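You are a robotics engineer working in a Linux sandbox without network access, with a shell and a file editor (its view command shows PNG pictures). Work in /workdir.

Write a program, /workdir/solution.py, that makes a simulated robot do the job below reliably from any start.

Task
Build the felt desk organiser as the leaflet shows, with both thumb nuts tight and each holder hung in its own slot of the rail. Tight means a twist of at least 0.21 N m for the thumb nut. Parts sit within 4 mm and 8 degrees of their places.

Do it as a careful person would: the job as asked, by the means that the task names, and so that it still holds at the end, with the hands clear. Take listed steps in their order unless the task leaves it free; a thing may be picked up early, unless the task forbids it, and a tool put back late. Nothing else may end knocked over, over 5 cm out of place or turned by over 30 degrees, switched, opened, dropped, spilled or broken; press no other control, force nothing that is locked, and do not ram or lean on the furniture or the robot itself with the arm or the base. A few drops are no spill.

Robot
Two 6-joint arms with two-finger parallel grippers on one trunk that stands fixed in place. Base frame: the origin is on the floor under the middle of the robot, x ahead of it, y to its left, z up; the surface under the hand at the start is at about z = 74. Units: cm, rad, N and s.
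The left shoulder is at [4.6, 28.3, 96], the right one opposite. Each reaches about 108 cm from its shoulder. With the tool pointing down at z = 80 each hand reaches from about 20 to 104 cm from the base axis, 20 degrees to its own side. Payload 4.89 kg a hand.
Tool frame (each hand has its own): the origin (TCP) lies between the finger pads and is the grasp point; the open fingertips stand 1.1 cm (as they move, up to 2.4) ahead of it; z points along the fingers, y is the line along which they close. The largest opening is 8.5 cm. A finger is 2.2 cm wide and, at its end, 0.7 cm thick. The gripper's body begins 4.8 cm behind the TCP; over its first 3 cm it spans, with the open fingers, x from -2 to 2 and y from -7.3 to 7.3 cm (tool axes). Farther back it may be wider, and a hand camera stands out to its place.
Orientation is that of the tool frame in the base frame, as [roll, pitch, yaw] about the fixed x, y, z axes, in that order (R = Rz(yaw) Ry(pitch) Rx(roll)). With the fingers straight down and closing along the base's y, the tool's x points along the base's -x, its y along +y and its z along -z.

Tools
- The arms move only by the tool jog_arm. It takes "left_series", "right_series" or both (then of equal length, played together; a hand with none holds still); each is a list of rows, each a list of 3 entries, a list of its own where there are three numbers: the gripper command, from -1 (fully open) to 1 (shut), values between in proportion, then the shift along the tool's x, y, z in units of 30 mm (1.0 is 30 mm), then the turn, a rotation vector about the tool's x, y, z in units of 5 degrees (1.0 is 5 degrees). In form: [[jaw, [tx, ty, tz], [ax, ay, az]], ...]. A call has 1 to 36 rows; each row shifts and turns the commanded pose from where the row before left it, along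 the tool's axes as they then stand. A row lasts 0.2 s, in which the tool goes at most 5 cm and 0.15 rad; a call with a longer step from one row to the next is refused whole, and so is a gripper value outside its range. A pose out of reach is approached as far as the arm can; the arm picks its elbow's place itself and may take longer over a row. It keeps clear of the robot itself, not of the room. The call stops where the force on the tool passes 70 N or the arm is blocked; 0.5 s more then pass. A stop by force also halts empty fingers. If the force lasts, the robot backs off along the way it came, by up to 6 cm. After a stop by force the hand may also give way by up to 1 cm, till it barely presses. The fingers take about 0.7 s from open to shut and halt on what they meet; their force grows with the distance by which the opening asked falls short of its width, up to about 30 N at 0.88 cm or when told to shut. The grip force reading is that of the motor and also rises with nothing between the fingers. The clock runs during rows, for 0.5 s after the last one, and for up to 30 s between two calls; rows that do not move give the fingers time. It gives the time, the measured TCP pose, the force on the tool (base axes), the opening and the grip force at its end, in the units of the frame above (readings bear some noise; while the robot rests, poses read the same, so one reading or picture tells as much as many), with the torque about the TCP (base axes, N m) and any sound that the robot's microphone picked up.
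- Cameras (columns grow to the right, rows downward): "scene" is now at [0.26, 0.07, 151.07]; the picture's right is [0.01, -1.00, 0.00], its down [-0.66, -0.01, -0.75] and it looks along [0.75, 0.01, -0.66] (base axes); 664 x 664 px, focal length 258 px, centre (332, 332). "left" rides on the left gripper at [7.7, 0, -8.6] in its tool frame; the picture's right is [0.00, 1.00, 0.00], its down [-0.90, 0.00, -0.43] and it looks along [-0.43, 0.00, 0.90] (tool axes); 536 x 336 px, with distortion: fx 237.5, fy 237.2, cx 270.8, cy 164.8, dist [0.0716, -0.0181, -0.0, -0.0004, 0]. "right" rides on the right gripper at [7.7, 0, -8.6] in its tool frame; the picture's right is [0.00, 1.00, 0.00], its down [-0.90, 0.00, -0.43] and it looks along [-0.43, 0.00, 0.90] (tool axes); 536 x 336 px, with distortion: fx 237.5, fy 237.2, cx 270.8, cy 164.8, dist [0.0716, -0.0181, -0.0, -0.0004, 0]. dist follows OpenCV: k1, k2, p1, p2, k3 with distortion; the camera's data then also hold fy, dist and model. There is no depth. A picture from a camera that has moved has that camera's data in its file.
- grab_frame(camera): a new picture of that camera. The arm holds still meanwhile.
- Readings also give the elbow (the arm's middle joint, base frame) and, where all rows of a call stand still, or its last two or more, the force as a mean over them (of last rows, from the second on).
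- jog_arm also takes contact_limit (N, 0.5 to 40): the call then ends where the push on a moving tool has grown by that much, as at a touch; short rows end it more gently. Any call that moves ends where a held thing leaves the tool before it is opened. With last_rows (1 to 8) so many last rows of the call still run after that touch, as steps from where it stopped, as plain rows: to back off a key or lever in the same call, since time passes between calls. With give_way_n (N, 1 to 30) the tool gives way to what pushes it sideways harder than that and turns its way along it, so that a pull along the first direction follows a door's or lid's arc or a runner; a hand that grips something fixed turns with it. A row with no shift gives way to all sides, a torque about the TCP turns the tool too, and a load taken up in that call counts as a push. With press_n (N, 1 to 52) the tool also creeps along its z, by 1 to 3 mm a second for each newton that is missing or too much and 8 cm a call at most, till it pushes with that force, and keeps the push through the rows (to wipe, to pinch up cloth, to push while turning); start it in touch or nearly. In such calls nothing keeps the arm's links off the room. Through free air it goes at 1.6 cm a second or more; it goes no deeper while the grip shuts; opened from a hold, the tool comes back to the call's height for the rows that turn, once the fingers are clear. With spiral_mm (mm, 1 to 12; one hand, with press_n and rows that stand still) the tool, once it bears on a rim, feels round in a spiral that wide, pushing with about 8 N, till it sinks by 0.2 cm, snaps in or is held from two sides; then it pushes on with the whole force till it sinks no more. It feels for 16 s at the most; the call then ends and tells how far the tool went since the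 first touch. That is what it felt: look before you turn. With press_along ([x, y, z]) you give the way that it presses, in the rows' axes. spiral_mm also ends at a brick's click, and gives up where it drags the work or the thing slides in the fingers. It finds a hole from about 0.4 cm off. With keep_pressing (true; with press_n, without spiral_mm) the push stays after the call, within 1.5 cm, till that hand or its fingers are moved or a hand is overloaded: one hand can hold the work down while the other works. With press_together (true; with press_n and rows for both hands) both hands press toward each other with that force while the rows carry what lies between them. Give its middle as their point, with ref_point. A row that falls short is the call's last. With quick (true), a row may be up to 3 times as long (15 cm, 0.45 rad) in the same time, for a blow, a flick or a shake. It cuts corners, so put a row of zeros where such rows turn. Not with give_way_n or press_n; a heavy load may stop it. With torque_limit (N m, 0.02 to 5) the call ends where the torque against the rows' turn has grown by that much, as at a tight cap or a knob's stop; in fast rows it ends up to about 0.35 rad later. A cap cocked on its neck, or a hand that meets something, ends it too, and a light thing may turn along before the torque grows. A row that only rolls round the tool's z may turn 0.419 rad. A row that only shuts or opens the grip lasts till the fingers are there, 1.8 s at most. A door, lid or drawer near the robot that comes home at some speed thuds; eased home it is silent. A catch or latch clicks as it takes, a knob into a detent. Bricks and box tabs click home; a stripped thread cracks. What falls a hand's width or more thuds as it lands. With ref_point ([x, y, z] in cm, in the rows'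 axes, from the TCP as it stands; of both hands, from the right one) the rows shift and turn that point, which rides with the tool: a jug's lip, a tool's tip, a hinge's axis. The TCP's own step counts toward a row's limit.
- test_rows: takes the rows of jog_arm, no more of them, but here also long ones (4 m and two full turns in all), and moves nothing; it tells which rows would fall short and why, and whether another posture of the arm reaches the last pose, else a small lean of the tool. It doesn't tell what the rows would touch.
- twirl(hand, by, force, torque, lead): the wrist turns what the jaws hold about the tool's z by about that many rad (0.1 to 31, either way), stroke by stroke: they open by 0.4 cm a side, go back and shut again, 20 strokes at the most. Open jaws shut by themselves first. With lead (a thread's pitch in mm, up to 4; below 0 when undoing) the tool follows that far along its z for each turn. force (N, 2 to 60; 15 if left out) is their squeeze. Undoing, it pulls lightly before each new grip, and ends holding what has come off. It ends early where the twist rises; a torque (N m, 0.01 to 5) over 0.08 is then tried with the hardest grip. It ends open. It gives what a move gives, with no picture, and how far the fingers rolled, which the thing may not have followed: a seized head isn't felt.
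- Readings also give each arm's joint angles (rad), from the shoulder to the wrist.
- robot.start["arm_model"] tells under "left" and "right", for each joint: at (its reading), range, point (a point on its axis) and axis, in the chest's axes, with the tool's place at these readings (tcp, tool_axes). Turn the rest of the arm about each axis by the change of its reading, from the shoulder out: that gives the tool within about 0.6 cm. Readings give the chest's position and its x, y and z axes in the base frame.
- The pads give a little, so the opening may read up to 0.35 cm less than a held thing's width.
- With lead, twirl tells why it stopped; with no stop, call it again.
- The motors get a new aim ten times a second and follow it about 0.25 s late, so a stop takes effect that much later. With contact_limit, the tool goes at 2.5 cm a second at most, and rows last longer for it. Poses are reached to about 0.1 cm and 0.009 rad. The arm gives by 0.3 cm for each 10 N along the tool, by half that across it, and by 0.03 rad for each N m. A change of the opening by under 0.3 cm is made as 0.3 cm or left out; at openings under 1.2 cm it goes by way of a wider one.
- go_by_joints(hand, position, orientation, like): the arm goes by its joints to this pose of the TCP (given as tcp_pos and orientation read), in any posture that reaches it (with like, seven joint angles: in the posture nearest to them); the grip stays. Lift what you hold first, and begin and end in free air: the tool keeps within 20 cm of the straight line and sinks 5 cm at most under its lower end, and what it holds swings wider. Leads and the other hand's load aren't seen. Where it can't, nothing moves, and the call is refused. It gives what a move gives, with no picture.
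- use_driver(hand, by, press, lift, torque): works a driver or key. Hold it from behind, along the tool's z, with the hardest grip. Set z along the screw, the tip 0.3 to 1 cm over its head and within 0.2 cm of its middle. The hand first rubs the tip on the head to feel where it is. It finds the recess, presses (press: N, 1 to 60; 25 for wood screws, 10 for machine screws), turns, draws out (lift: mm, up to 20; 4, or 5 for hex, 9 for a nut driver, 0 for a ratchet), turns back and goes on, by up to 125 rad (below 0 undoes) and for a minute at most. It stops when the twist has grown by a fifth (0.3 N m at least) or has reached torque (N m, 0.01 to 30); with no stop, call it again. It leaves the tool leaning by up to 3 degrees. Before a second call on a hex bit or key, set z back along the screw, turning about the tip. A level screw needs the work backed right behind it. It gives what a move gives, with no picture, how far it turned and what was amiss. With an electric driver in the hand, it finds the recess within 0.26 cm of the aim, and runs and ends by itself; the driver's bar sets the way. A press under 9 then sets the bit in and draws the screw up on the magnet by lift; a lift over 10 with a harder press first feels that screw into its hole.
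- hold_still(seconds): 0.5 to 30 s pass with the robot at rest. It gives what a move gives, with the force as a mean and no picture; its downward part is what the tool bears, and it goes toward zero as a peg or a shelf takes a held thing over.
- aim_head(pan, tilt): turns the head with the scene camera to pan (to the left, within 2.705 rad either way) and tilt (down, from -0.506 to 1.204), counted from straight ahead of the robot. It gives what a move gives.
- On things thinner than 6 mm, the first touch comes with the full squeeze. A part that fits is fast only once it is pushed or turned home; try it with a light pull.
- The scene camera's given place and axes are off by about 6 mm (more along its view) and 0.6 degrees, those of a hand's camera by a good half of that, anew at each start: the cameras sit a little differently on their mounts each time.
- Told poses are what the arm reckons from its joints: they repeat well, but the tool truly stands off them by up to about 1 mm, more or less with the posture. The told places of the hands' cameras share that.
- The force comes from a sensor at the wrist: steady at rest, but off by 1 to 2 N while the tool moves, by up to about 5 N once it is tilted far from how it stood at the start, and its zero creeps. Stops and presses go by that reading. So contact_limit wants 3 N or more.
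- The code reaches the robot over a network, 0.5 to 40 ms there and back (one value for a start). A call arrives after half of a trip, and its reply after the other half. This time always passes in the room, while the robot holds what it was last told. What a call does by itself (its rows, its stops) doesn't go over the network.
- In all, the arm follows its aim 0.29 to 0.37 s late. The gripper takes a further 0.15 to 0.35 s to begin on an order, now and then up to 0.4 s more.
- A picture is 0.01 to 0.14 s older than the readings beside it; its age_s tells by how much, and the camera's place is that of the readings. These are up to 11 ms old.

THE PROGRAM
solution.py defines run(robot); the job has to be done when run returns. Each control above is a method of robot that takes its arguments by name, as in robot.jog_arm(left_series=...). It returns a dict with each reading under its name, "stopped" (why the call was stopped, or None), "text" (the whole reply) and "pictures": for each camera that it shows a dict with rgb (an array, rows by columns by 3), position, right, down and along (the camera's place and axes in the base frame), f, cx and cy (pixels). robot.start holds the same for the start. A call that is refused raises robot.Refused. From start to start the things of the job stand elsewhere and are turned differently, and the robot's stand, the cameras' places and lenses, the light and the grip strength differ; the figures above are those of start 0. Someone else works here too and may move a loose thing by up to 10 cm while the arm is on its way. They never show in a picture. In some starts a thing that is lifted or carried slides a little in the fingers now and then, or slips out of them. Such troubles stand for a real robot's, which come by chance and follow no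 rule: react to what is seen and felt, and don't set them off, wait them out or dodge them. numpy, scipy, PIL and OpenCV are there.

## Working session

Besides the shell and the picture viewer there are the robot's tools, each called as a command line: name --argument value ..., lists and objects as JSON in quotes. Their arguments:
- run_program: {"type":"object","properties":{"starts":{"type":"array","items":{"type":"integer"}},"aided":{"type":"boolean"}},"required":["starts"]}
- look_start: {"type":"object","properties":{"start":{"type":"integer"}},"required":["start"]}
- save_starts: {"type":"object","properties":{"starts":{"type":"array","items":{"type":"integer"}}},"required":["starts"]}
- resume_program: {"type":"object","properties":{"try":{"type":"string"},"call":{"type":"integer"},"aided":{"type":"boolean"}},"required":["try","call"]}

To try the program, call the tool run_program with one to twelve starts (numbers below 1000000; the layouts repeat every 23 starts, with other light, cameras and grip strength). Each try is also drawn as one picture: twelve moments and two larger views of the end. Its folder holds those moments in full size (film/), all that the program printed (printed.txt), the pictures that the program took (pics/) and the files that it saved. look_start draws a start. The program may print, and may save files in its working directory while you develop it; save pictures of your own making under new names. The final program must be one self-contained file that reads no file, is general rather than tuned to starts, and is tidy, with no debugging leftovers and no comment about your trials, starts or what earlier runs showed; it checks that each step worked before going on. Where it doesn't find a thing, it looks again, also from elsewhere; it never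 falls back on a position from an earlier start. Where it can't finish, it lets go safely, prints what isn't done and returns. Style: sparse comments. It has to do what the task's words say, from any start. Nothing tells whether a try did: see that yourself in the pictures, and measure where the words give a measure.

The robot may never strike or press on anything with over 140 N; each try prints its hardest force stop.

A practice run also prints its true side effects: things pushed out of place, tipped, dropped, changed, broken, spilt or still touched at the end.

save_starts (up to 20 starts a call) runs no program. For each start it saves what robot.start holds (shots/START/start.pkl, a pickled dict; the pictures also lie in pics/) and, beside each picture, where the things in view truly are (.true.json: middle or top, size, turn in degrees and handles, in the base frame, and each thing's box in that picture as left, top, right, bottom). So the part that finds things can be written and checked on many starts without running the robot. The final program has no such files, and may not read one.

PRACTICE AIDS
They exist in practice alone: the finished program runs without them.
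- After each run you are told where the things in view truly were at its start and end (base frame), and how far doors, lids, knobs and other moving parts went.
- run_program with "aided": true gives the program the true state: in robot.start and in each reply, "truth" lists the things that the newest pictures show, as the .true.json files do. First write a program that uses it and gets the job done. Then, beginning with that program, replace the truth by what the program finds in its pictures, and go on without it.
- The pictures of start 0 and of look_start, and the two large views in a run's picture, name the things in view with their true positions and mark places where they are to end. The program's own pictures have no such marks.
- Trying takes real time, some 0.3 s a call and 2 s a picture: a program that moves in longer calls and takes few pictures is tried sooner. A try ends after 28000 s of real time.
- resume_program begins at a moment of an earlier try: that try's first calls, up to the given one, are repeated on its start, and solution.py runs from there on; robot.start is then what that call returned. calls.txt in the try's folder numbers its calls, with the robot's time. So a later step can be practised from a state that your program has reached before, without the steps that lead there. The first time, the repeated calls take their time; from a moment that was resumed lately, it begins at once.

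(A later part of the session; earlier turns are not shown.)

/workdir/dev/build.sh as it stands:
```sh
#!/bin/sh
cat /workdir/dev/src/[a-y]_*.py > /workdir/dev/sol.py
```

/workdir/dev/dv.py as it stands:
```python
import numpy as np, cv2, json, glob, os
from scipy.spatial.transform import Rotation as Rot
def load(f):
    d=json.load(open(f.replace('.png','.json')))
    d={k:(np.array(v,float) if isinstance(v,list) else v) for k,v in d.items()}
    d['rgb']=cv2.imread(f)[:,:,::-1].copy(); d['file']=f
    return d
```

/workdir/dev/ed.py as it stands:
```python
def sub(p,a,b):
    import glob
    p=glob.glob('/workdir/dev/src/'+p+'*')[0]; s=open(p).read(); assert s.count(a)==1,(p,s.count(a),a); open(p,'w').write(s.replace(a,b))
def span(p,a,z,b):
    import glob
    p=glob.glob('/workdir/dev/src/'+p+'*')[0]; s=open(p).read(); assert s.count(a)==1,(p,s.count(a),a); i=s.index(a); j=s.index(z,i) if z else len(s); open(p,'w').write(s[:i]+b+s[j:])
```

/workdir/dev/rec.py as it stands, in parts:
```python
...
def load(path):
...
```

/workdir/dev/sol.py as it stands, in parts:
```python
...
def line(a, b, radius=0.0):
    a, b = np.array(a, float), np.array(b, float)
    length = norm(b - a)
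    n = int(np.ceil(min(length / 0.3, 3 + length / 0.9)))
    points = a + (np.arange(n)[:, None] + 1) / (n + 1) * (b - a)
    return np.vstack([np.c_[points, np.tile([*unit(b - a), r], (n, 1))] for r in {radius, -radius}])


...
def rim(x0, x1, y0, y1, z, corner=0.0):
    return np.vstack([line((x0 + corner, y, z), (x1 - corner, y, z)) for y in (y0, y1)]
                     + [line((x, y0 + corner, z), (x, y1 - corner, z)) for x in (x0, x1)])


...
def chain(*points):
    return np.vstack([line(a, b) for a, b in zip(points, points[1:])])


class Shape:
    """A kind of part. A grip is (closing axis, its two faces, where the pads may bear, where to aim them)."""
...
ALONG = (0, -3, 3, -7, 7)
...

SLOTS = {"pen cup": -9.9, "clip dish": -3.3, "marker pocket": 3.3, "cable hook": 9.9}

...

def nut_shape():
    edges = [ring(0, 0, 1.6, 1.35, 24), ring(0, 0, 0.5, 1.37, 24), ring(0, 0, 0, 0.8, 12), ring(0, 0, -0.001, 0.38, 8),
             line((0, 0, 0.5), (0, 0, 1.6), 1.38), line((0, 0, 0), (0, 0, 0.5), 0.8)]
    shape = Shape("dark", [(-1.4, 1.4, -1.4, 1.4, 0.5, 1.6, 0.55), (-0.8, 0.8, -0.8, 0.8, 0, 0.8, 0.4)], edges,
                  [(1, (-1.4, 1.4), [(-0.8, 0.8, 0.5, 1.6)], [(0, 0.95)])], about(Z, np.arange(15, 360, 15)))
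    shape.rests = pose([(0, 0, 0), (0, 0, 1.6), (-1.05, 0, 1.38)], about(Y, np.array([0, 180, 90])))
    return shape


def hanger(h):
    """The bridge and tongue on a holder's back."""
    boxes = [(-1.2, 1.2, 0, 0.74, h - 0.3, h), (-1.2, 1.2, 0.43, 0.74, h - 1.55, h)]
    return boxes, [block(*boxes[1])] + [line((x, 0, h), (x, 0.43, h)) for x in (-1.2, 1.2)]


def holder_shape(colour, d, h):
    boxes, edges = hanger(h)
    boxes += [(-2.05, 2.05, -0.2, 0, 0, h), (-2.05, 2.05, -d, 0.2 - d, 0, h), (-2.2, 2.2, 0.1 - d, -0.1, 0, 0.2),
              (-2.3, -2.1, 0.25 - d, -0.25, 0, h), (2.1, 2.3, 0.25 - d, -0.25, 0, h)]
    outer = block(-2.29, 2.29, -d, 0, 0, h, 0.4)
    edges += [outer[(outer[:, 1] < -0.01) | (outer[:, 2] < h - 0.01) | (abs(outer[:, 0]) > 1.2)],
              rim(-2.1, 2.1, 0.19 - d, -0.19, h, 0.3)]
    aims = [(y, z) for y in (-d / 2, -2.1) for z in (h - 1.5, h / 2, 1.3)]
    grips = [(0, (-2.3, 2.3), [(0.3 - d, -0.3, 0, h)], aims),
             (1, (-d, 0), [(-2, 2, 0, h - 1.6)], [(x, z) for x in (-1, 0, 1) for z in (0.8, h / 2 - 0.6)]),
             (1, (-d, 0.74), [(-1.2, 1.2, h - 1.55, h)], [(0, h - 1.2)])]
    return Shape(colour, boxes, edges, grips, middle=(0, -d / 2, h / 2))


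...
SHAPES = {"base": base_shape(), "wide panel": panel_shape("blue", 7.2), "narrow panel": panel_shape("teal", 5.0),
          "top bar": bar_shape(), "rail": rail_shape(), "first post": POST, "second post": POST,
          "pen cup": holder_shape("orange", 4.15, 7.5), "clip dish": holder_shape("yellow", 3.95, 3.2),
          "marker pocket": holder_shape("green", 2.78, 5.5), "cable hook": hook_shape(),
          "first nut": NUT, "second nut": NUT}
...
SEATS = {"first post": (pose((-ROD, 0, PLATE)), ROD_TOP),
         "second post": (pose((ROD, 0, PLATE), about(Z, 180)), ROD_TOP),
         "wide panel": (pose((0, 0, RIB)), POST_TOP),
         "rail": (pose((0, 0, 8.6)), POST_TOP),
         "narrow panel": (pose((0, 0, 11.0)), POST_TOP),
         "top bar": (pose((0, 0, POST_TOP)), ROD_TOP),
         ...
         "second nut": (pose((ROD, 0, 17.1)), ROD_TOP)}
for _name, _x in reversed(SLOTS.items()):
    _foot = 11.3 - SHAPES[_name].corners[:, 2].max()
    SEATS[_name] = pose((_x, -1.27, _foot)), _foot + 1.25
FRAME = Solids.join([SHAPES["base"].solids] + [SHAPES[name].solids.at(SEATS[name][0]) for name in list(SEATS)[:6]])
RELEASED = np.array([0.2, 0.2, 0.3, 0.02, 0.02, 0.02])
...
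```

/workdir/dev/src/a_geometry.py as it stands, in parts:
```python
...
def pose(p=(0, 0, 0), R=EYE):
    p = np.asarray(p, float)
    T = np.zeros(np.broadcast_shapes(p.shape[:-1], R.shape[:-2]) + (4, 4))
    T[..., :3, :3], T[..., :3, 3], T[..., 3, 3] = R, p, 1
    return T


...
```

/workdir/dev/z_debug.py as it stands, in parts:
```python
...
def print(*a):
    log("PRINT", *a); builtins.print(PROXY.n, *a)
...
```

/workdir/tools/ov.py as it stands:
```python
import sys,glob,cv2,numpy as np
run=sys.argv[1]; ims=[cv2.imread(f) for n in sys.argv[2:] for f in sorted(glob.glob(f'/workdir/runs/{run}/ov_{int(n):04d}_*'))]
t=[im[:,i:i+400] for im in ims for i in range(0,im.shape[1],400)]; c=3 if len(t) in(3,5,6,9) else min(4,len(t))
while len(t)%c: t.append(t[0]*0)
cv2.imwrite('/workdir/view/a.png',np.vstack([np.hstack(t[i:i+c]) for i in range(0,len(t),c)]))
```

```bash
cd /workdir; nproc; free -g | head -2; ls runs; ls runs/015_start4 | grep st_ | tr '\n' ' '; echo; tools/lg.sh 015_start4 330 460 '^#|STOP' | sed 's/base moved[^e]*e[^e]*err/B err/' | cut -c1-260 | head -70; cat tools/lg.sh; cat dev/data.py; cat dev/fake.py; cat dev/fall.sh
```

```text
2
               total        used        free      shared  buff/cache   available
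Mem:               3           0           3           0           0           3
003_start0
004_start0
005_start0
006_start0
006_start1
006_start13
006_start14
006_start16
006_start18
006_start2
006_start20
006_start22
006_start4
006_start6
006_start8
007_start1
007_start10
007_start11
007_start12
007_start17
007_start18
007_start21
007_start3
007_start5
007_start7
008_start0
009_start0
010_start0
011_start0
012_start0
013_start0
014_start0
015_start1
015_start4
015_start5
016_start0
017_start0
ov_0108_first_post.jpg ov_0111_first_post.jpg ov_0121_first_post.jpg ov_0132_first_post.jpg ov_0307_first_nut.jpg ov_0310_first_nut.jpg ov_0314_first_nut.jpg ov_0322_first_nut.jpg ov_0325_first_nut.jpg ov_0337_first_nut.jpg ov_0350_first_nut.jpg st_0026.pkl st_0042.pkl st_0057.pkl st_0072.pkl st_0086.pkl st_0104.pkl st_0132.pkl st_0156.pkl st_0178.pkl st_0184.pkl st_0214.pkl st_0237.pkl st_0265.pkl st_0277.pkl st_0303.pkl st_0318.pkl st_0332.pkl st_0350.pkl st_0364.pkl st_0367.pkl st_0384.pkl st_0406.pkl st_0419.pkl st_0430.pkl st_0442.pkl st_0454.pkl st_0466.pkl st_0478.pkl st_0490.pkl 
# 331 SHORT right [68.54,18.4,96.75] [30.39,-6.07,102.46] [77.27,-1.6] right hand would fall short: row 1 (row 1: the arm would meet the other arm; short by 45.7 cm and 1.082 rad; another posture of the arm reaches the last pose)
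# 332 PRINT the rows must be a list of 1 to 36 entries
# 332 plan first nut left mount cost 0.7 tool z[0.01,0.0,-1.0] x[-0.05,1.0,0.0] at [-0.0,0.0,2.8]
# 334 SHORT right [68.52,18.39,96.79] [30.49,-6.07,102.64] [77.25,-1.6] right hand would fall short: row 1 (row 1: the arm would meet the other arm; short by 45.6 cm and 1.082 rad; another posture of the arm reaches the last pose)
# 337 refit first nut n2 seen 0.68 moved [0.04,0.04,-0.01] 1.1deg err[0.07,0.0,0.07] yaw-57.1/-138.0 tilt1.4/0 B err[0.02,-0.02,0.17] yaw-87.1/-87.0 tilt0.3/0 off [-0.1,-0.04,2.24] 1.3
  342 t717 insert/glide l p[75.9,12.21,94.68] F[0.1,-0.7,1.1] M[0.14,-0.01,-0.03] w2.77 STOP row 10  limit
  345 t886 insert/tighten l p[75.91,12.23,94.27] F[0.4,-1.0,0.2] M[0.18,0.05,0.0] w4.17 STOP the twist at the wrist rose to the torque asked for
  346 t899 insert/tighten l p[75.9,12.22,94.27] F[0.3,-0.6,0.4] M[0.14,0.03,0.01] w4.17 STOP the twist at the wrist rose to the torque asked for
# 350 refit first nut n2 seen 0.65 moved [-0.01,0.03,-0.05] 1.0deg err[0.02,0.03,-0.02] yaw-87.6/177.0 tilt0.8/0 B err[0.01,0.01,0.17] yaw-86.8/-87.0 tilt0.2/0 off [0.0,0.07,-0.05] 1.2
# 350 plan second nut right mount cost 1.9 tool z[0.0,-0.0,-1.0] x[0.62,0.78,0.0] at [-0.0,0.0,2.8]
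# 354 refit second nut n1 seen 0.76 moved [0.03,0.13,0.0] 0.0deg err[-0.0,0.09,-0.0] yaw81.6/-32.0 tilt0.0/0
# 357 refit second nut n1 seen 0.70 moved [0.01,-0.01,0.0] 0.0deg err[0.01,0.08,0.0] yaw81.6/-32.0 tilt0.0/0
# 363 SHORT left [68.64,-22.11,96.66] [61.74,-14.59,98.44] [73.96,2.22] left hand would fall short: row 1 (row 1: the arm would meet the robot's body; short by 5.2 cm and 0.192 rad; another posture of the arm reaches the last pose
# 364 PRINT the rows must be a list of 1 to 36 entries
# 364 plan second nut right mount cost 0.7 tool z[0.0,0.0,-1.0] x[-0.06,1.0,-0.0] at [-0.0,0.0,2.8]
# 366 SHORT left [68.63,-22.11,96.69] [49.65,-13.17,98.93] [73.96,2.22] left hand would fall short: row 1 (row 1: the arm would meet the robot's body; short by 5.7 cm and 0.262 rad; another posture of the arm reaches the last pose
# 367 PRINT the rows must be a list of 1 to 36 entries
# 367 plan second nut right mount cost 0.7 tool z[0.0,0.0,-1.0] x[-0.06,1.0,-0.0] at [-0.0,0.0,2.8]
# 369 SHORT left [68.63,-22.11,96.69] [50.43,-12.77,98.63] [73.96,2.22] left hand would fall short: row 1 (row 1: the arm would meet the robot's body; short by 4.7 cm and 0.262 rad; another posture of the arm reaches the last pose
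# 373 refit second nut n2 seen 0.75 moved [0.01,-0.11,-0.07] 0.3deg err[-0.01,-0.06,-0.09] yaw123.4/10.0 tilt0.3/0 B err[-0.05,0.08,0.18] yaw-87.0/-87.0 tilt0.3/0 off [0.21,0.11,2.07] 0.5
  376 t962 insert/glide r p[77.48,-18.68,94.64] F[0.2,-0.3,0.5] M[0.04,-0.03,0.04] w2.77 STOP row 10  limit
  379 t1131 insert/tighten r p[77.46,-18.73,94.23] F[-0.6,-0.4,-1.2] M[0.07,-0.09,0.0] w4.13 STOP the twist at the wrist rose to the torque asked for
  380 t1144 insert/tighten r p[77.47,-18.72,94.23] F[-0.5,0.3,-0.8] M[-0.04,-0.07,0.0] w4.13 STOP the twist at the wrist rose to the torque asked for
# 384 refit second nut n2 seen 0.79 moved [0.01,0.03,-0.0] 0.8deg err[-0.01,0.08,0.03] yaw-86.9/-36.0 tilt0.9/0 B err[-0.06,0.05,0.18] yaw-87.1/-87.0 tilt0.3/0 off [-0.06,0.07,-0.01] 0.9
# 384 plan cable hook right mount cost 2.1 tool z[0.22,0.13,-0.97] x[-0.84,-0.48,-0.26] at [0.0,-3.0,2.8]
# 388 refit cable hook n1 seen 0.82 moved [0.06,0.01,-0.0] 0.1deg err[0.01,0.02,-0.0] yaw-60.1/-60.0 tilt0.0/0
# 391 refit cable hook n1 seen 0.64 moved [0.03,0.04,0.0] 0.5deg err[0.04,0.06,0.0] yaw-59.5/-60.0 tilt0.0/0
# 401 refit cable hook n3 seen 0.57 moved [-0.11,0.06,0.17] 1.3deg err[-0.1,0.07,0.15] yaw-87.0/-87.0 tilt1.2/0 B err[-0.1,0.06,0.18] yaw-87.1/-87.0 tilt0.3/0 off [-0.01,-1.38,2.04] 1.5
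  405 t1191 insert/glide r p[72.97,-13.4,84.41] F[-3.3,-0.7,0.1] M[0.1,-0.01,0.07] w2.81 STOP row 7  limit
# 406 PRINT the cable hook did not go in
# 406 plan cable hook right mount cost 0.1 tool z[0.28,0.01,-0.96] x[-0.96,-0.05,-0.28] at [0.1,-2.9,2.6]
# 412 SHORT left [53.06,-20.86,94.41] [14.06,-8.48,112.33] [64.93,-1.17] left hand would fall short: row 1 (row 1: the arm would meet the other arm; short by 36.5 cm and 2.059 rad; no clear posture reaches the last pose from here;
# 413 refit cable hook n2 seen 0.57 moved [-0.05,-0.04,0.02] 1.1deg err[-0.11,0.03,0.1] yaw-86.7/-87.0 tilt1.4/2 B err[-0.09,0.03,0.19] yaw-87.0/-87.0 tilt0.3/0 off [0.01,-1.21,1.87] 1.2
  418 t1222 insert/glide r p[73.15,-13.4,83.82] F[-3.7,-0.5,0.7] M[0.04,0.15,0.01] w2.81 STOP row 13  limit
# 419 PRINT the cable hook did not go in
# 419 plan cable hook right mount cost 0.1 tool z[0.26,0.01,-0.97] x[-0.96,-0.06,-0.26] at [0.0,-2.8,2.6]
# 425 refit cable hook n3 seen 0.56 moved [-0.24,0.01,0.14] 5.4deg err[-0.07,0.05,0.12] yaw-87.6/-87.0 tilt6.2/8 B err[-0.13,0.04,0.19] yaw-86.8/-87.0 tilt0.3/0 off [-0.02,-1.37,1.96] 5.9
  429 t1245 insert/glide r p[73.37,-13.43,84.22] F[-3.0,-0.2,0.0] M[0.01,0.14,-0.04] w2.81 STOP row 8  limit
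# 430 PRINT the cable hook did not go in
# 430 plan cable hook right mount cost 0.1 tool z[0.18,0.01,-0.98] x[-0.98,-0.07,-0.18] at [0.1,-2.6,2.5]
# 436 refit cable hook n3 seen 0.59 moved [-0.02,0.0,0.0] 0.7deg err[-0.07,0.08,0.11] yaw-87.1/-87.0 tilt1.4/3 B err[-0.11,0.06,0.19] yaw-86.7/-87.0 tilt0.3/0 off [-0.02,-1.19,1.88] 1.1
  441 t1267 insert/glide r p[73.41,-13.39,84.51] F[-4.9,0.1,-0.4] M[-0.09,-0.02,-0.05] w2.81 STOP row 5  limit
# 442 PRINT the cable hook did not go in
# 442 plan cable hook right mount cost 0.1 tool z[0.16,0.01,-0.99] x[-0.98,-0.07,-0.16] at [0.1,-2.5,2.5]
# 448 refit cable hook n3 seen 0.58 moved [-0.01,-0.04,0.0] 0.2deg err[-0.15,0.1,0.11] yaw-86.2/-86.0 tilt1.1/3 B err[-0.11,0.01,0.19] yaw-86.8/-87.0 tilt0.3/0 off [0.03,-1.08,1.88] 1.0
  453 t1289 insert/glide r p[73.43,-13.43,84.27] F[-3.0,-0.8,0.0] M[0.1,0.08,-0.01] w2.81 STOP row 8  limit
# 454 PRINT the cable hook did not go in
# 454 plan cable hook right mount cost 0.1 tool z[0.16,0.01,-0.99] x[-0.99,-0.07,-0.16] at [0.0,-2.5,2.5]
# 460 refit cable hook n3 seen 0.58 moved [0.02,0.03,0.01] 0.5deg err[-0.01,-0.02,0.11] yaw-86.7/-86.0 tilt0.1/2 B err[-0.11,0.02,0.2] yaw-86.8/-87.0 tilt0.3/0 off [0.05,-1.03,1.89] 0.4
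#!/bin/sh
# lg.sh run from to [grep]
awk -v a=$2 -v b=$3 '{n=($1=="#")?$2:$1; if (n+0>=a && n+0<=b || $1=="TWIRL" && p) {print; p=1} else p=0}' /workdir/runs/$1/log.txt | sed 's/<module>\///; s/stopped in row/row/; s/(left hand)//; s/(right hand)//; s/: the force on the tool changed by as much as was asked.*/ limit/; s/, /,/g; s/close_ups\///' | grep -E "${4:-.}" | grep -v "look_from\|withdraw" | cut -c1-230
import json,glob,sys,os,pickle,time
sys.path.insert(0,'/workdir/dev')
from dv import load
import sol
from sol import *
TN={'organiser base':('base',(0,-1.85,9.05)),'wide felt panel':('wide panel',(0,0,3.6)),'narrow felt panel':('narrow panel',(0,0,2.5)),'slotted rail':('rail',(0,-.38,1.2)),'top bar':('top bar',(0,0,.5)),
 'pen cup':('pen cup',(0,-1.7,3.75)),'clip dish':('clip dish',(0,-1.6,1.6)),'marker pocket':('marker pocket',(0,-1.02,2.75)),'cable hook':('cable hook',(0,-1.3,2.5)),'grooved post':('post',(.4,0,7.65)),'thumb nut':('nut',(0,0,.8)),
 'peg holder':('peg holder',(0,0,2.05)),'slotted holder':('slotted holder',(0,0,1.1))}
def truth_things(things):
    out={}
    for t in things:
        if t['name'] not in TN: continue
        n,c=TN[t['name']]
        if n in('post','nut'): n=('second ' if 'first '+n in out else 'first ')+n
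        R=about(Z,t['yaw']+(90 if n=='slotted holder' else 0)); T=pose(np.array(t['centre'])-R@c,R); T[2,3]=t['foot_top_z'][0]; out[n]=T
    return out
def truth(k):
    out={}
    for cam in('scene','left','right'):
        for n,T in truth_things(json.load(open(f'/workdir/shots/{k%23}/pics/000_{cam}.true.json'))['things']).items(): out.setdefault(n,T)
    return out
def pics(d,skip0=True):
    return [(f[:-4].split('_')[-1],load(f)) for f in sorted(glob.glob(d+'/pics/*.png')) if 'scene' not in f and not(skip0 and '/000_' in f)]
def grid(ims,cols,out):
    ims=list(ims)
    while len(ims)%cols: ims.append(ims[0]*0)
    cv2.imwrite(out,np.vstack([np.hstack(ims[i:i+cols]) for i in range(0,len(ims),cols)])[:,:,::-1])
"""kinematic fake robot; vision replaced by truth"""
from data import *
import sol, traceback
class Refused(Exception): pass
class Fake:
    Refused=Refused
    def __init__(s,k):
        s.start=pickle.load(open(f'/workdir/shots/{k%23}/start.pkl','rb')); s.o=dict(s.start,stopped=None); s.calls=0; s.t=0; s.pics=0; s.b=None; s.worst=9
        s.T={n:pose(s.o[n+'_tcp_pos'],Rotation.from_euler('xyz',s.o[n+'_orientation']).as_matrix()) for n in('left','right')}
    def jog_arm(s,left_series=None,right_series=None,**k):
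        s.calls+=1
        for n,rows in(('left',left_series),('right',right_series)):
            if not rows: continue
            assert len(rows)<=36
            arm=getattr(s.b,n); path=[]
            for j,t,a in rows:
                assert -1<=j<=1 and norm(t)*3<=5.0 and norm(a)*np.radians(5)<=.15,(j,t,a)
                s.T[n]=s.T[n]@pose(np.array(t)*3,rot(np.radians(a)*5)); path.append(s.T[n])
            st,ro,ok=arm.posture(np.array(path))
            if st.max()>81.3 or abs(ro).max()>3.04: print('   !!unreachable',n,st.max().round(1),abs(ro).max().round(2),[f.name for f in traceback.extract_stack()[-6:-2]])
            w=(1-j)*4.25
            s.o[n+'_opening']=w if w>=s.o[n+'_opening'] and not arm.part else max(w,s.stop(arm,w))
            s.o[n+'_tcp_pos']=s.T[n][:3,3]; s.o[n+'_orientation']=Rotation.from_matrix(s.T[n][:3,:3]).as_euler('xyz')
        s.t+=.2*len(left_series or right_series)+.5
        s.o['stopped']=None; return dict(s.o)
    def stop(s,arm,w):
        if arm.part: return arm.span
        f=[f.name for f in traceback.extract_stack()]
        return (.56 if w==0 and 'drag' in f else s.b.want if 'take' in f and w<s.b.want else 0)
    def twirl(s,hand,**k): s.o[hand+'_opening']=3.6; return dict(s.o,text='')
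class FB(Builder):
    def __init__(s,r,k):
        r.b=s; s.k=k; super().__init__(r); s.steps=[]
    def shoot(s,arm): s.robot.pics+=1; return None
    def refit(s,*a,**k): return True
    def inspect(s,*a): s.robot.pics+=1
    def take(s,arm,part,grasp,width): s.want=width; return super().take(arm,part,grasp,width)
    def set_down(s,arm,T):
        part=arm.part; super().set_down(arm,T)
    def verify(s,part): part.T=s.seat(part); s.robot.pics+=2
    def advance(s,plan):
        if plan.step: 
            arm,g,act,wh=plan.step; T=(plan.part.T@plan.grasps.T[g])
            s.steps.append(f'{plan.part.name.split()[-1]}:{arm.name[0]}{"" if act=="mount" else act.split()[0].upper()}{plan.cost:.1f}')
        return super().advance(plan)
    def drag(s,site):
        s.steps.append(f'DRAG{s.base.T[:2,3].round().tolist()}->{site[:2,3].round().tolist()},{apart(site,s.base.T)[1]:.0f}'); super().drag(site)
    def survey(s):
        s.fixtures=[Thing('unseen',UNSEEN,pose())]
        n=len(s.overview()); 
        if n<12: print('  only',n,'views')
        tr=truth(s.k)
        if s.k==3: tr['rail']=nudged(tr['rail'],np.array([0,0,.5,0,.035,0]),tr['rail'][:3,3])
        for n,p in s.parts.items(): p.T=tr[n]; p.lost=False
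        s.fixtures=[Thing('leaflet',LEAFLET,pose((max(107,s.base.T[0,3]+9),s.base.T[1,3],74),about(Z,-90)@about(X,-27)))]
        s.table=np.zeros(CELLS[:2],np.uint8); x0=min(p.centre()[0] for p in s.parts.values())-4
        s.table[int((x0-54)*2):,:int((s.parts['wide panel'].centre()[1]+8+72)*2)]=1
        class Sp:
            seen=np.full(CELLS,5)
            def ground(q,c): return np.ones(CELLS[:2])
        s.note_fixtures(Sp())
if __name__=='__main__':
  for k in map(int,sys.argv[1:]):
    t0=time.time(); r=Fake(k); b=FB(r,k)
    sol.print=lambda *a:(print('  ',*a) if 'in place' not in str(a[0]) and a[0]!='' else None)
    try: b.build(); ok='ok'
    except Trouble as e: ok='FAIL '+str(e)
    print(k,ok,' '.join(b.steps),f'| calls {r.calls} t {r.t:.0f} pics {r.pics} cpu {time.time()-t0:.0f}',flush=True)
cd /workdir/dev; export OMP_NUM_THREADS=1 OPENBLAS_NUM_THREADS=1
(timeout 560 python fake.py 0 1 2 3 4 5 6 7 8 9 10 11 > f1.txt 2>&1 &  timeout 560 python fake.py 12 13 14 15 16 17 18 19 20 21 22 > f2.txt 2>&1; wait); cat f1.txt f2.txt | uniq | sed 's/panel/pan/g; s/pocket/poc/g; s/\.0//g; s/, /,/g; s/|.*//' | cut -c1-330
```

```bash
cd /workdir; for r in 015_start5 015_start4 015_start1; do echo == $r; grep -n "PRINT" runs/$r/log.txt | cut -c1-110 | awk '{$1="";print}' | head -24 | tr '\n' ';'; echo; done; tools/lg.sh 015_start5 150 330 'insert|refit|PRINT|plan' | sed 's/base moved[^e]*e[^e]*err/B err/; s/insert\///' | grep -v "travel" | cut -c1-200 | head -120
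```

```text
== 015_start5
 41 PRINT the clip dish slipped out of the right hand; 183 PRINT the rail did not go in; 205 PRINT the rail did not go in; 224 PRINT the rail did not go in; 263 PRINT the narrow panel cannot be made out in the hand; 269 PRINT the narrow panel is not to be seen in its place; 282 PRINT no way to handle the narrow panel; 282 PRINT no way to handle the narrow panel; 282 PRINT no way to handle the narrow panel; 282 PRINT no way to handle the narrow panel; 282 PRINT no way to handle the narrow panel; 282 PRINT no way to handle the narrow panel; 282 PRINT no way to handle the narrow panel; 282 PRINT too many attempts;
== 015_start4
 178 PRINT the wide panel did not go in; 214 PRINT the rail did not go in; 332 PRINT the rows must be a list of 1 to 36 entries; 364 PRINT the rows must be a list of 1 to 36 entries; 367 PRINT the rows must be a list of 1 to 36 entries; 406 PRINT the cable hook did not go in; 419 PRINT the cable hook did not go in; 430 PRINT the cable hook did not go in; 442 PRINT the cable hook did not go in; 454 PRINT the cable hook did not go in; 466 PRINT the cable hook did not go in; 478 PRINT the cable hook did not go in; 490 PRINT the cable hook did not go in; 502 PRINT the cable hook did not go in; 502 PRINT too many attempts;
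== 015_start1
 136 PRINT the second post did not go in; 144 PRINT the second post did not go in; 152 PRINT the second post did not go in; 159 PRINT the second post did not go in; 167 PRINT the second post did not go in; 176 PRINT the second post did not go in; 184 PRINT the second post did not go in; 193 PRINT the second post did not go in; 200 PRINT the second post did not go in; 200 PRINT too many attempts;
  150 t325 glide l p[71.72,-9.88,95.02] F[-0.1,0.2,0.1] M[0.01,-0.01,0.03] w0.6
  151 t326 settle/glide l p[71.72,-9.9,94.15] F[-0.3,0.3,0.3] M[-0.03,-0.04,0.02] w0.6
  152 t330 glide l p[71.73,-9.88,92.95] F[-0.1,0.2,0.1] M[-0.02,-0.03,0.05] w0.6
# 154 refit wide panel n2 seen 0.59 moved [-0.05,0.19,0.1] 0.1deg err[0.14,0.15,0.08] yaw93.7/94.0 tilt0.2/1 B err[0.0,-0.08,0.01] yaw-86.4/-86.0 tilt0.2/0 off [-0.18,0.02,14.02] 0.1
  155 t338 glide l p[71.69,-10.01,79.96] F[1.5,0.7,1.0] M[-0.09,-0.07,0.22] w0.64
  156 t339 glide l p[71.7,-10.0,79.49] F[0.7,0.4,1.1] M[-0.08,-0.06,0.19] w0.64
  157 t342 glide l p[71.71,-10.02,79.12] F[0.4,0.9,2.2] M[0.43,0.02,0.19] w0.64 STOP row 9  limit
  158 t343 let_go/jaws l p[71.72,-10.01,79.12] F[-0.5,-0.5,0.3] M[0.08,-0.09,0.03] w1.68
# 161 refit wide panel n2 seen 0.77 moved [-0.12,-0.01,-0.2] 0.5deg err[-0.01,0.2,-0.16] yaw93.5/94.0 tilt0.6/0 B err[-0.05,-0.09,-0.01] yaw-86.4/-86.0 tilt0.2/0 off [-0.09,-0.11,-0.0] 0.5
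# 161 plan rail left mount cost 1.4 tool z[-0.0,-0.0,-1.0] x[-0.99,-0.13,0.0] at [0.0,-0.4,3.9]
# 165 refit rail n1 seen 0.45 moved [0.05,0.06,0.01] 0.1deg err[0.03,0.08,-0.37] yaw7.7/8.0 tilt0.0/0
# 168 refit rail n1 seen 0.49 moved [-0.27,0.02,0.2] 0.1deg err[-0.24,0.1,-0.17] yaw7.6/8.0 tilt0.0/0
  171 t365 lift/glide l p[85.23,17.3,79.5] F[0.0,-0.1,-1.3] M[0.02,-0.03,0.03] w1.68
# 177 refit rail n3 seen 0.51 moved [0.05,-0.36,-0.06] 0.6deg err[0.1,-0.06,-0.27] yaw-86.4/-86.0 tilt1.0/1 B err[-0.06,-0.11,-0.01] yaw-86.4/-86.0 tilt0.2/0 off [0.27,0.09,8.69] 0.9
  178 t380 glide l p[71.54,-12.65,95.35] F[-0.1,0.5,-1.4] M[-0.06,-0.04,0.04] w1.68
  179 t382 settle/glide l p[71.5,-12.66,94.43] F[-0.8,0.3,-1.1] M[-0.05,-0.11,0.03] w1.68
  180 t385 glide l p[71.52,-12.66,93.23] F[0.4,0.0,-0.9] M[0.02,0.01,0.01] w1.68
# 182 refit rail n2 seen 0.45 moved [0.16,-1.43,-0.14] 1.3deg err[0.24,-1.53,-0.41] yaw-86.5/-86.0 tilt1.1/0 B err[0.02,-0.07,-0.01] yaw-86.3/-86.0 tilt0.2/0 off [1.47,-0.03,6.54] 1.2
  183 t387 glide l p[71.57,-12.68,94.76] F[-0.2,-0.2,-1.4] M[0.04,-0.01,0.03] w1.68
# 183 PRINT the rail did not go in
# 183 plan rail left mount cost 0.0 tool z[0.01,0.0,-1.0] x[-0.07,1.0,0.0] at [-1.8,-0.5,4.1]
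# 189 refit rail n3 seen 0.51 moved [0.15,-1.74,0.17] 1.0deg err[0.36,-3.25,-0.21] yaw-86.2/-86.0 tilt2.3/3 B err[0.01,-0.01,-0.01] yaw-86.2/-86.0 tilt0.3/0 off [2.38,-0.05,9.04] 2.1
# 195 refit rail n3 seen 0.51 moved [-0.13,0.42,0.35] 1.7deg err[0.27,-2.57,0.14] yaw-86.7/-86.0 tilt2.8/3 B err[0.13,-1.99,-0.01] yaw-84.8/-85.0 tilt0.2/0 off [-0.31,-0.58,9.39] 3.2
# 201 refit rail n3 seen 0.50 moved [-0.07,0.79,-0.24] 1.1deg err[0.2,-1.79,-0.26] yaw-84.7/-84.0 tilt1.5/2 B err[0.16,-2.09,-0.01] yaw-84.6/-85.0 tilt0.2/0 off [-0.95,-0.0,8.5] 1.3
  202 t415 glide l p[71.78,-11.03,95.39] F[-0.3,0.0,-1.1] M[-0.03,-0.03,0.02] w1.68
  203 t417 settle/glide l p[71.8,-11.06,94.43] F[-0.2,0.4,-1.3] M[-0.05,-0.04,0.02] w1.68
  204 t420 glide l p[71.86,-11.03,93.43] F[-0.3,0.9,-1.1] M[-0.01,-0.07,0.02] w1.68 STOP row 14  limit
  205 t422 glide l p[71.85,-11.06,95.0] F[-0.4,0.4,-1.3] M[-0.05,-0.05,0.01] w1.68
# 205 PRINT the rail did not go in
# 205 plan rail left mount cost 0.2 tool z[0.01,0.05,-1.0] x[-0.1,0.99,0.05] at [-2.2,-0.5,4.0]
# 210 refit rail n3 seen 0.49 moved [0.04,-0.52,0.17] 1.9deg err[0.29,-2.27,-0.15] yaw-84.8/-84.0 tilt2.4/2 B err[0.17,-2.04,-0.01] yaw-84.6/-85.0 tilt0.2/0 off [0.59,0.03,8.6] 2.2
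# 216 refit rail n3 seen 0.50 moved [0.02,0.02,-0.04] 0.3deg err[0.28,-2.22,-0.32] yaw-84.4/-84.0 tilt0.2/1 B err[0.16,-2.07,-0.02] yaw-84.6/-85.0 tilt0.2/0 off [0.01,-0.01,8.84] 0.5
  217 t446 glide l p[71.73,-10.65,95.36] F[0.2,0.8,-1.2] M[-0.13,0.01,0.02] w1.68
  218 t447 settle/glide l p[71.74,-10.63,94.42] F[0.1,0.2,-0.8] M[-0.04,0.02,0.03] w1.68
  219 t448 settle/glide l p[71.76,-10.61,94.46] F[-0.2,0.3,-0.6] M[-0.05,-0.03,0.03] w1.68
  220 t449 settle/glide l p[71.76,-10.6,94.4] F[-1.1,0.4,-1.0] M[-0.06,-0.17,0.01] w1.68
  221 t452 glide l p[71.71,-10.66,93.34] F[-0.3,0.1,1.7] M[0.28,-0.05,-0.01] w1.68
# 223 refit rail n2 seen 0.45 moved [0.01,0.05,-0.15] 2.4deg err[0.28,-2.15,-0.46] yaw-84.1/-84.0 tilt2.7/3 B err[0.18,-2.09,-0.02] yaw-84.6/-85.0 tilt0.2/0 off [-0.09,-0.03,6.61] 3.0
  224 t454 glide l p[71.77,-10.65,94.76] F[0.4,0.2,-1.7] M[-0.02,0.05,0.0] w1.68
# 224 PRINT the rail did not go in
# 224 plan rail left mount cost 0.0 tool z[0.01,0.09,-1.0] x[-0.11,0.99,0.09] at [-2.6,-0.6,4.1]
# 230 refit rail n3 seen 0.52 moved [-0.02,0.0,0.06] 0.3deg err[0.24,-2.22,-0.31] yaw-84.7/-85.0 tilt0.3/3 B err[0.17,-2.11,-0.02] yaw-84.6/-85.0 tilt0.2/0 off [0.06,-0.06,8.96] 0.2
  231 t468 glide l p[71.75,-10.61,95.34] F[0.2,0.1,-1.0] M[-0.03,0.04,0.04] w1.68
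  232 t469 settle/glide l p[71.63,-10.64,94.46] F[-0.3,0.4,-1.1] M[-0.07,-0.04,0.04] w1.68
  233 t473 glide l p[71.74,-10.7,93.29] F[-0.4,0.1,-0.9] M[-0.05,-0.06,0.0] w1.68
# 235 refit rail n2 seen 0.50 moved [0.03,-0.03,-0.08] 1.0deg err[0.29,-2.24,-0.4] yaw-84.2/-84.0 tilt0.7/2 B err[0.19,-2.08,-0.03] yaw-84.7/-85.0 tilt0.2/0 off [0.12,0.05,6.67] 1.0
  236 t478 glide l p[71.73,-10.61,87.33] F[3.6,-4.1,3.4] M[0.2,0.03,0.04] w1.68
  237 t480 glide l p[71.73,-10.58,86.23] F[2.9,-3.6,3.4] M[0.21,-0.11,0.01] w1.68
  238 t482 let_go/jaws l p[71.74,-10.58,86.22] F[-0.5,0.2,0.2] M[-0.04,-0.11,0.03] w2.44
# 241 refit rail n2 seen 0.56 moved [-0.02,0.14,0.43] 0.6deg err[0.26,-2.13,-0.09] yaw-84.6/-85.0 tilt0.9/2 B err[0.23,-2.12,-0.03] yaw-84.6/-85.0 tilt0.2/0 off [-0.16,-0.02,0.08] 0.7
# 241 plan narrow panel left mount cost 0.7 tool z[0.26,0.04,-0.97] x[-0.96,-0.13,-0.26] at [-0.5,0.0,3.7]
# 245 refit narrow panel n1 seen 0.72 moved [-0.0,0.04,-0.0] 0.1deg err[0.04,-0.0,-0.8] yaw7.8/8.0 tilt0.0/0
# 248 refit narrow panel n1 seen 0.66 moved [-0.01,0.05,-0.0] 0.2deg err[0.03,0.05,-0.8] yaw8.0/8.0 tilt0.0/0
  251 t505 lift/glide l p[84.38,22.13,79.08] F[-0.4,0.6,-1.0] M[-0.07,-0.1,0.04] w0.6
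# 257 refit narrow panel n3 seen 0.53 moved [0.06,0.0,0.52] 0.8deg err[0.05,0.04,-0.1] yaw-83.8/-84.0 tilt0.9/0 B err[0.19,-2.08,-0.03] yaw-84.6/-85.0 tilt0.2/0 off [0.19,0.04,7.07] 1.1
  258 t519 glide l p[72.47,-12.69,94.78] F[0.4,-1.9,5.6] M[-0.73,-0.31,0.32] w0.6
  259 t520 settle/glide l p[72.44,-12.63,93.72] F[0.8,-2.0,7.1] M[-0.92,-0.3,0.33] w0.64
  260 t521 settle/glide l p[72.37,-12.65,93.56] F[0.6,-0.1,7.1] M[-0.87,-0.35,0.39] w0.64
  261 t524 glide l p[72.35,-12.66,92.34] F[0.1,-1.4,7.0] M[-0.82,-0.24,0.27] w0.6
# 263 refit narrow panel n2 seen 0.26 moved [0.0,0.0,0.0] 0.0deg err[0.04,-0.26,-0.1] yaw-84.7/-85.0 tilt0.1/12 B err[0.19,-2.08,-0.03] yaw-84.6/-85.0 tilt0.2/0 off [-0.03,-0.06,4.27] 0.3
# 263 PRINT the narrow panel cannot be made out in the hand
# 263 plan narrow panel left mount cost 0.9 tool z[0.01,-0.26,-0.97] x[-0.08,0.96,-0.26] at [-0.5,-0.0,3.1]
  264 t527 glide l p[72.38,-12.63,91.48] F[-0.6,0.2,1.3] M[0.13,-0.12,0.11] w0.6 STOP row 7  limit
  265 t530 glide l p[72.49,-12.63,91.36] F[-1.6,0.3,3.6] M[0.3,-0.14,0.07] w0.6 STOP row 13  limit
  266 t531 let_go/jaws l p[72.39,-12.62,91.15] F[-0.8,-0.5,0.0] M[0.09,-0.09,0.08] w1.68
# 269 refit narrow panel n2 seen 0.35 moved [0.0,0.0,0.0] 0.0deg err[5.09,1.56,15.43] yaw-85.0/-87.0 tilt0.8/90 B err[0.19,-2.08,-0.03] yaw-84.6/-85.0 tilt0.2/0 off [-0.04,0.09,3.3] 0.7
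# 269 PRINT the narrow panel is not to be seen in its place
# 282 plan narrow panel left mount cost inf tool z[0.66,0.75,0.0] x[-0.75,0.66,-0.0] at [-1.9,0.0,-0.1]
# 282 PRINT no way to handle the narrow panel
# 282 plan narrow panel left mount cost inf tool z[0.66,0.75,0.0] x[-0.75,0.66,-0.0] at [-1.9,0.0,-0.1]
# 282 PRINT no way to handle the narrow panel
# 282 plan narrow panel left mount cost inf tool z[0.66,0.75,0.0] x[-0.75,0.66,-0.0] at [-1.9,0.0,-0.1]
# 282 PRINT no way to handle the narrow panel
# 282 plan narrow panel left mount cost inf tool z[0.66,0.75,0.0] x[-0.75,0.66,-0.0] at [-1.9,0.0,-0.1]
# 282 PRINT no way to handle the narrow panel
# 282 plan narrow panel left mount cost inf tool z[0.66,0.75,0.0] x[-0.75,0.66,-0.0] at [-1.9,0.0,-0.1]
# 282 PRINT no way to handle the narrow panel
# 282 plan narrow panel left mount cost inf tool z[0.66,0.75,0.0] x[-0.75,0.66,-0.0] at [-1.9,0.0,-0.1]
# 282 PRINT no way to handle the narrow panel
# 282 plan narrow panel left mount cost inf tool z[0.66,0.75,0.0] x[-0.75,0.66,-0.0] at [-1.9,0.0,-0.1]
# 282 PRINT no way to handle the narrow panel
# 282 PRINT too many attempts
```

```bash
cd /workdir/dev; python - <<'E'
from ed import *
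span('b_','SLOTS = {','def nut_shape','''SLOTS = {"cable hook": 10.15, "marker pocket": 3.38, "clip dish": -3.38, "pen cup": -10.15}


def rail_shape():
    edges = [line((-14.4, 0.45, z), (14.4, 0.45, z)) for z in (0, 2.4)]
    edges += [line((-13.4, -1.2, z), (13.4, -1.2, z)) for z in (0, 2.2)]
    for s in (-1, 1):
        corners = [(s * 14.4, 0.45), (s * 14.4, -0.45), (s * 13.4, -0.45), (s * 13.4, -1.2)]
        edges += [chain(*[(x, y, z) for x, y in corners]) for z in (0, 2.4)]
        edges += [line((x, y, 0), (x, y, 2.4)) for x, y in corners]
    edges += [rim(x - 1.34, x + 1.34, -0.92, -0.45, z) for x in SLOTS.values() for z in (0, 2.4)]
    grips = [(1, (-1.2, 0.45), [(-13.4, 13.4, 0, 2.2)], list(product(ALONG, [1.2]))),
             (2, (0, 2.4), [(-14.4, 14.4, -0.45, 0.45)], list(product(ALONG, [0])))]
    return Shape("metal", [(-14.4, 14.4, -0.45, 0.45, 0, 2.4), (-13.4, 13.4, -1.2, -0.45, 0, 2.3)], edges, grips)


''')
span('b_','def hanger(h)','def holder_shape','''def hanger(h):
    """The bridge and the tapered tongue on a holder's back."""
    edges = [line((-1.2, 0.73, h), (1.2, 0.73, h)), line((-0.95, 0.6, h - 1.88), (0.95, 0.6, h - 1.88))]
    for s in (-1, 1):
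        edges += [chain((s * 1.2, 0, h), (s * 1.2, 0.73, h), (s * 1.2, 0.73, h - 1.5), (s * 0.95, 0.6, h - 1.88)),
                  line((s * 1.2, 0.45, h - 0.28), (s * 1.2, 0.45, h - 1.5))]
    return [(-1.2, 1.2, 0, 0.73, h - 0.28, h), (-1.2, 1.2, 0.45, 0.73, h - 1.55, h),
            (-0.95, 0.95, 0.55, 0.63, h - 1.85, h)], edges


''')
sub('b_','(1, (-d, 0.74), [(-1.2, 1.2, h - 1.55, h)]','(1, (-d, 0.73), [(-1.2, 1.2, h - 1.5, h)]')
sub('g_','''for _name, _x in reversed(SLOTS.items()):
    _foot = 11.3 - SHAPES[_name].corners[:, 2].max()
    SEATS[_name] = pose((_x, -1.27, _foot)), _foot + 1.25
''','''FEET = {name: 11.28 - SHAPES[name].corners[:, 2].max() for name in SLOTS}
SEATS.update({name: (pose((x, -1.3, FEET[name])), FEET[name] + 1.6) for name, x in SLOTS.items()})
''')
E
sh build.sh; cd ..; python tools/ov.py 015_start5 177 182 195 257
```

```text
(no output)
```

View /workdir/view/a.png

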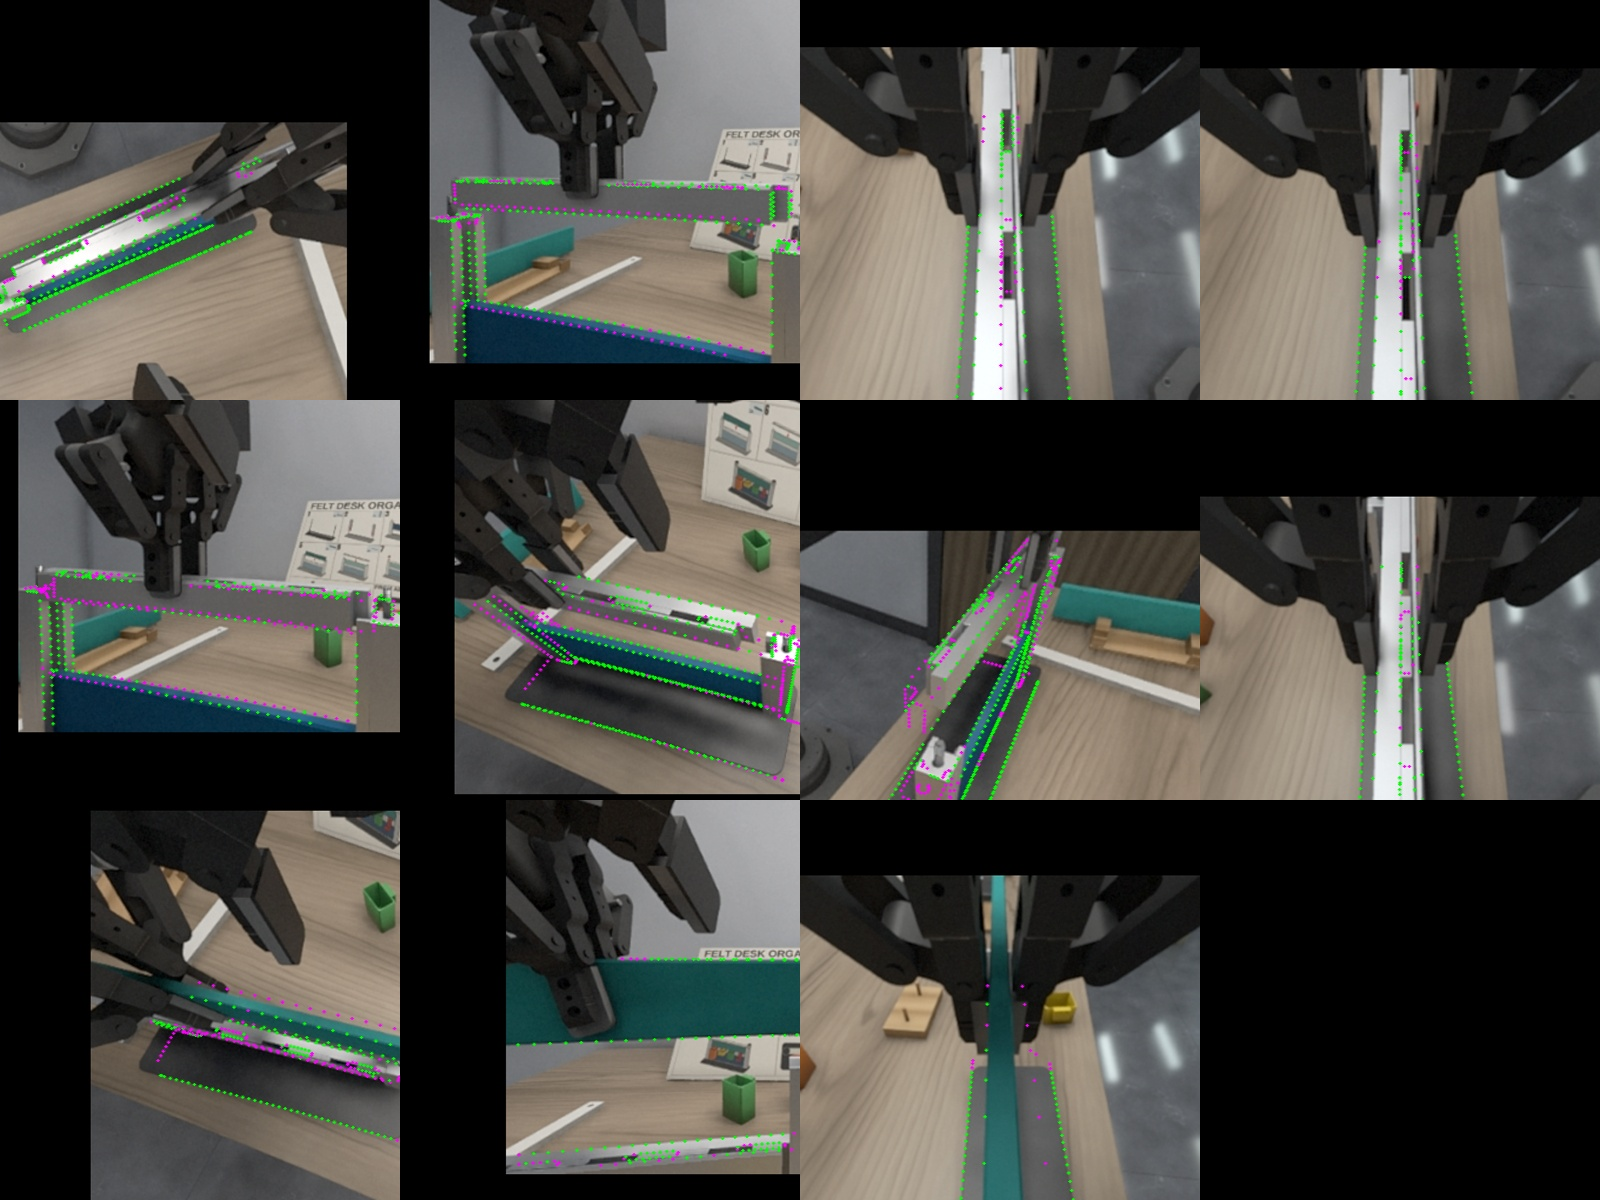

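```bash
cd /workdir; grep -n "narrow panel\|survey" runs/015_start5/log.txt | cut -c1-330 | head -8; ls runs/015_start*/refit_* | wc -l; ls runs/015_start*/confirm_* | wc -l; ls runs/015_start5/pics | head -5; python - <<'E'
import pickle
st=pickle.load(open('runs/015_start5/refit_0257.pkl','rb'))
for t in st['truth']: print(t)
E
```

```text
19:# 31 survey [('leaflet', [118.0, -19.0, 85.0]), ('peg holder', [88.0, -38.0, 76.0]), ('stranger', [86.0, -70.0, 75.0])] [[0.262, 0.123, 0.649, -0.006, -0.004, -0.007], [-0.043, 0.0, -0.225, 0.001, 0.001, -0.002]]
22:# 31   narrow panel [84.8, 22.1, 76.5] merit 0.68 err[0.04, -0.04, -0.8] yaw7.9/8.0 tilt0.0/0
216:# 241 plan narrow panel left mount cost 0.7 tool z[0.26, 0.04, -0.97] x[-0.96, -0.13, -0.26] at [-0.5, 0.0, 3.7]
220:# 245 refit narrow panel n1 seen 0.72 moved [-0.0, 0.04, -0.0] 0.1deg err[0.04, -0.0, -0.8] yaw7.8/8.0 tilt0.0/0
223:# 248 refit narrow panel n1 seen 0.66 moved [-0.01, 0.05, -0.0] 0.2deg err[0.03, 0.05, -0.8] yaw8.0/8.0 tilt0.0/0
230:# 257 refit narrow panel n3 seen 0.53 moved [0.06, 0.0, 0.52] 0.8deg err[0.05, 0.04, -0.1] yaw-83.8/-84.0 tilt0.9/0 base moved [-0.04, 0.05, 0.01] 0.03deg err[0.19, -2.08, -0.03] yaw-84.6/-85.0 tilt0.2/0 off [0.19, 0.04, 7.07] 1.1
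235:# 263 refit narrow panel n2 seen 0.26 moved [0.0, 0.0, 0.0] 0.0deg err[0.04, -0.26, -0.1] yaw-84.7/-85.0 tilt0.1/12 base moved [0.0, 0.0, 0.0] 0.00deg err[0.19, -2.08, -0.03] yaw-84.6/-85.0 tilt0.2/0 off [-0.03, -0.06, 4.27] 0.3
236:# 263 PRINT the narrow panel cannot be made out in the hand
133
3
000_left.json
000_left.png
000_right.json
000_right.png
000_scene.json
{'name': 'organiser base', 'centre': [70.5, -11.3, 83.0], 'size': [34.5, 10.0, 18.1], 'yaw': -85.0, 'tilt': 0, 'foot_top_z': [74.0, 92.1]}
{'name': 'grooved post', 'centre': [70.8, 4.0, 82.5], 'size': [2.8, 2.2, 15.3], 'yaw': -85.0, 'tilt': 0, 'foot_top_z': [74.9, 90.2]}
{'name': 'grooved post', 'centre': [73.7, -26.2, 82.5], 'size': [2.8, 2.2, 15.3], 'yaw': 96.0, 'tilt': 0, 'foot_top_z': [74.9, 90.2]}
{'name': 'wide felt panel', 'centre': [72.3, -11.3, 79.1], 'size': [28.8, 0.9, 7.2], 'yaw': 95.0, 'tilt': 0, 'foot_top_z': [75.5, 82.7]}
{'name': 'narrow felt panel', 'centre': [72.5, -13.4, 94.6], 'size': [28.8, 0.9, 5.0], 'yaw': -84.0, 'tilt': 0, 'foot_top_z': [92.0, 97.1]}
{'name': 'slotted rail', 'centre': [71.9, -11.0, 83.9], 'size': [28.8, 1.7, 2.4], 'yaw': -85.0, 'tilt': 1, 'foot_top_z': [82.7, 85.1]}
{'name': 'top bar', 'centre': [82.9, 9.1, 74.5], 'size': [33.4, 2.2, 1.0], 'yaw': -3.0, 'tilt': 0, 'foot_top_z': [74.0, 75.0]}
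{'name': 'pen cup', 'centre': [99.2, -24.8, 77.7], 'size': [4.6, 4.9, 7.5], 'yaw': -174.0, 'tilt': 0, 'foot_top_z': [74.0, 81.5]}
{'name': 'clip dish', 'centre': [65.9, -39.9, 75.6], 'size': [4.6, 4.7, 3.2], 'yaw': 10.0, 'tilt': 0, 'foot_top_z': [74.0, 77.2]}
{'name': 'marker pocket', 'centre': [96.4, -15.1, 76.7], 'size': [4.6, 3.5, 5.5], 'yaw': -127.0, 'tilt': 0, 'foot_top_z': [74.0, 79.5]}
{'name': 'cable hook', 'centre': [72.8, -37.1, 76.5], 'size': [2.8, 4.1, 5.0], 'yaw': 146.0, 'tilt': 0, 'foot_top_z': [74.0, 79.0]}
{'name': 'thumb nut', 'centre': [78.4, -39.3, 74.8], 'size': [2.8, 2.8, 1.6], 'yaw': 10.0, 'tilt': 0, 'foot_top_z': [74.0, 75.6]}
{'name': 'thumb nut', 'centre': [82.9, -51.2, 74.8], 'size': [2.8, 2.8, 1.6], 'yaw': 171.0, 'tilt': 0, 'foot_top_z': [74.0, 75.6]}
{'name': 'peg holder', 'centre': [87.5, -38.5, 76.0], 'size': [11.0, 6.0, 4.1], 'yaw': -90.0, 'tilt': 0, 'foot_top_z': [74.0, 78.1]}
{'name': 'slotted holder', 'centre': [84.8, 22.1, 75.1], 'size': [12.4, 15.0, 2.2], 'yaw': -82.0, 'tilt': 0, 'foot_top_z': [74.0, 76.2]}
```

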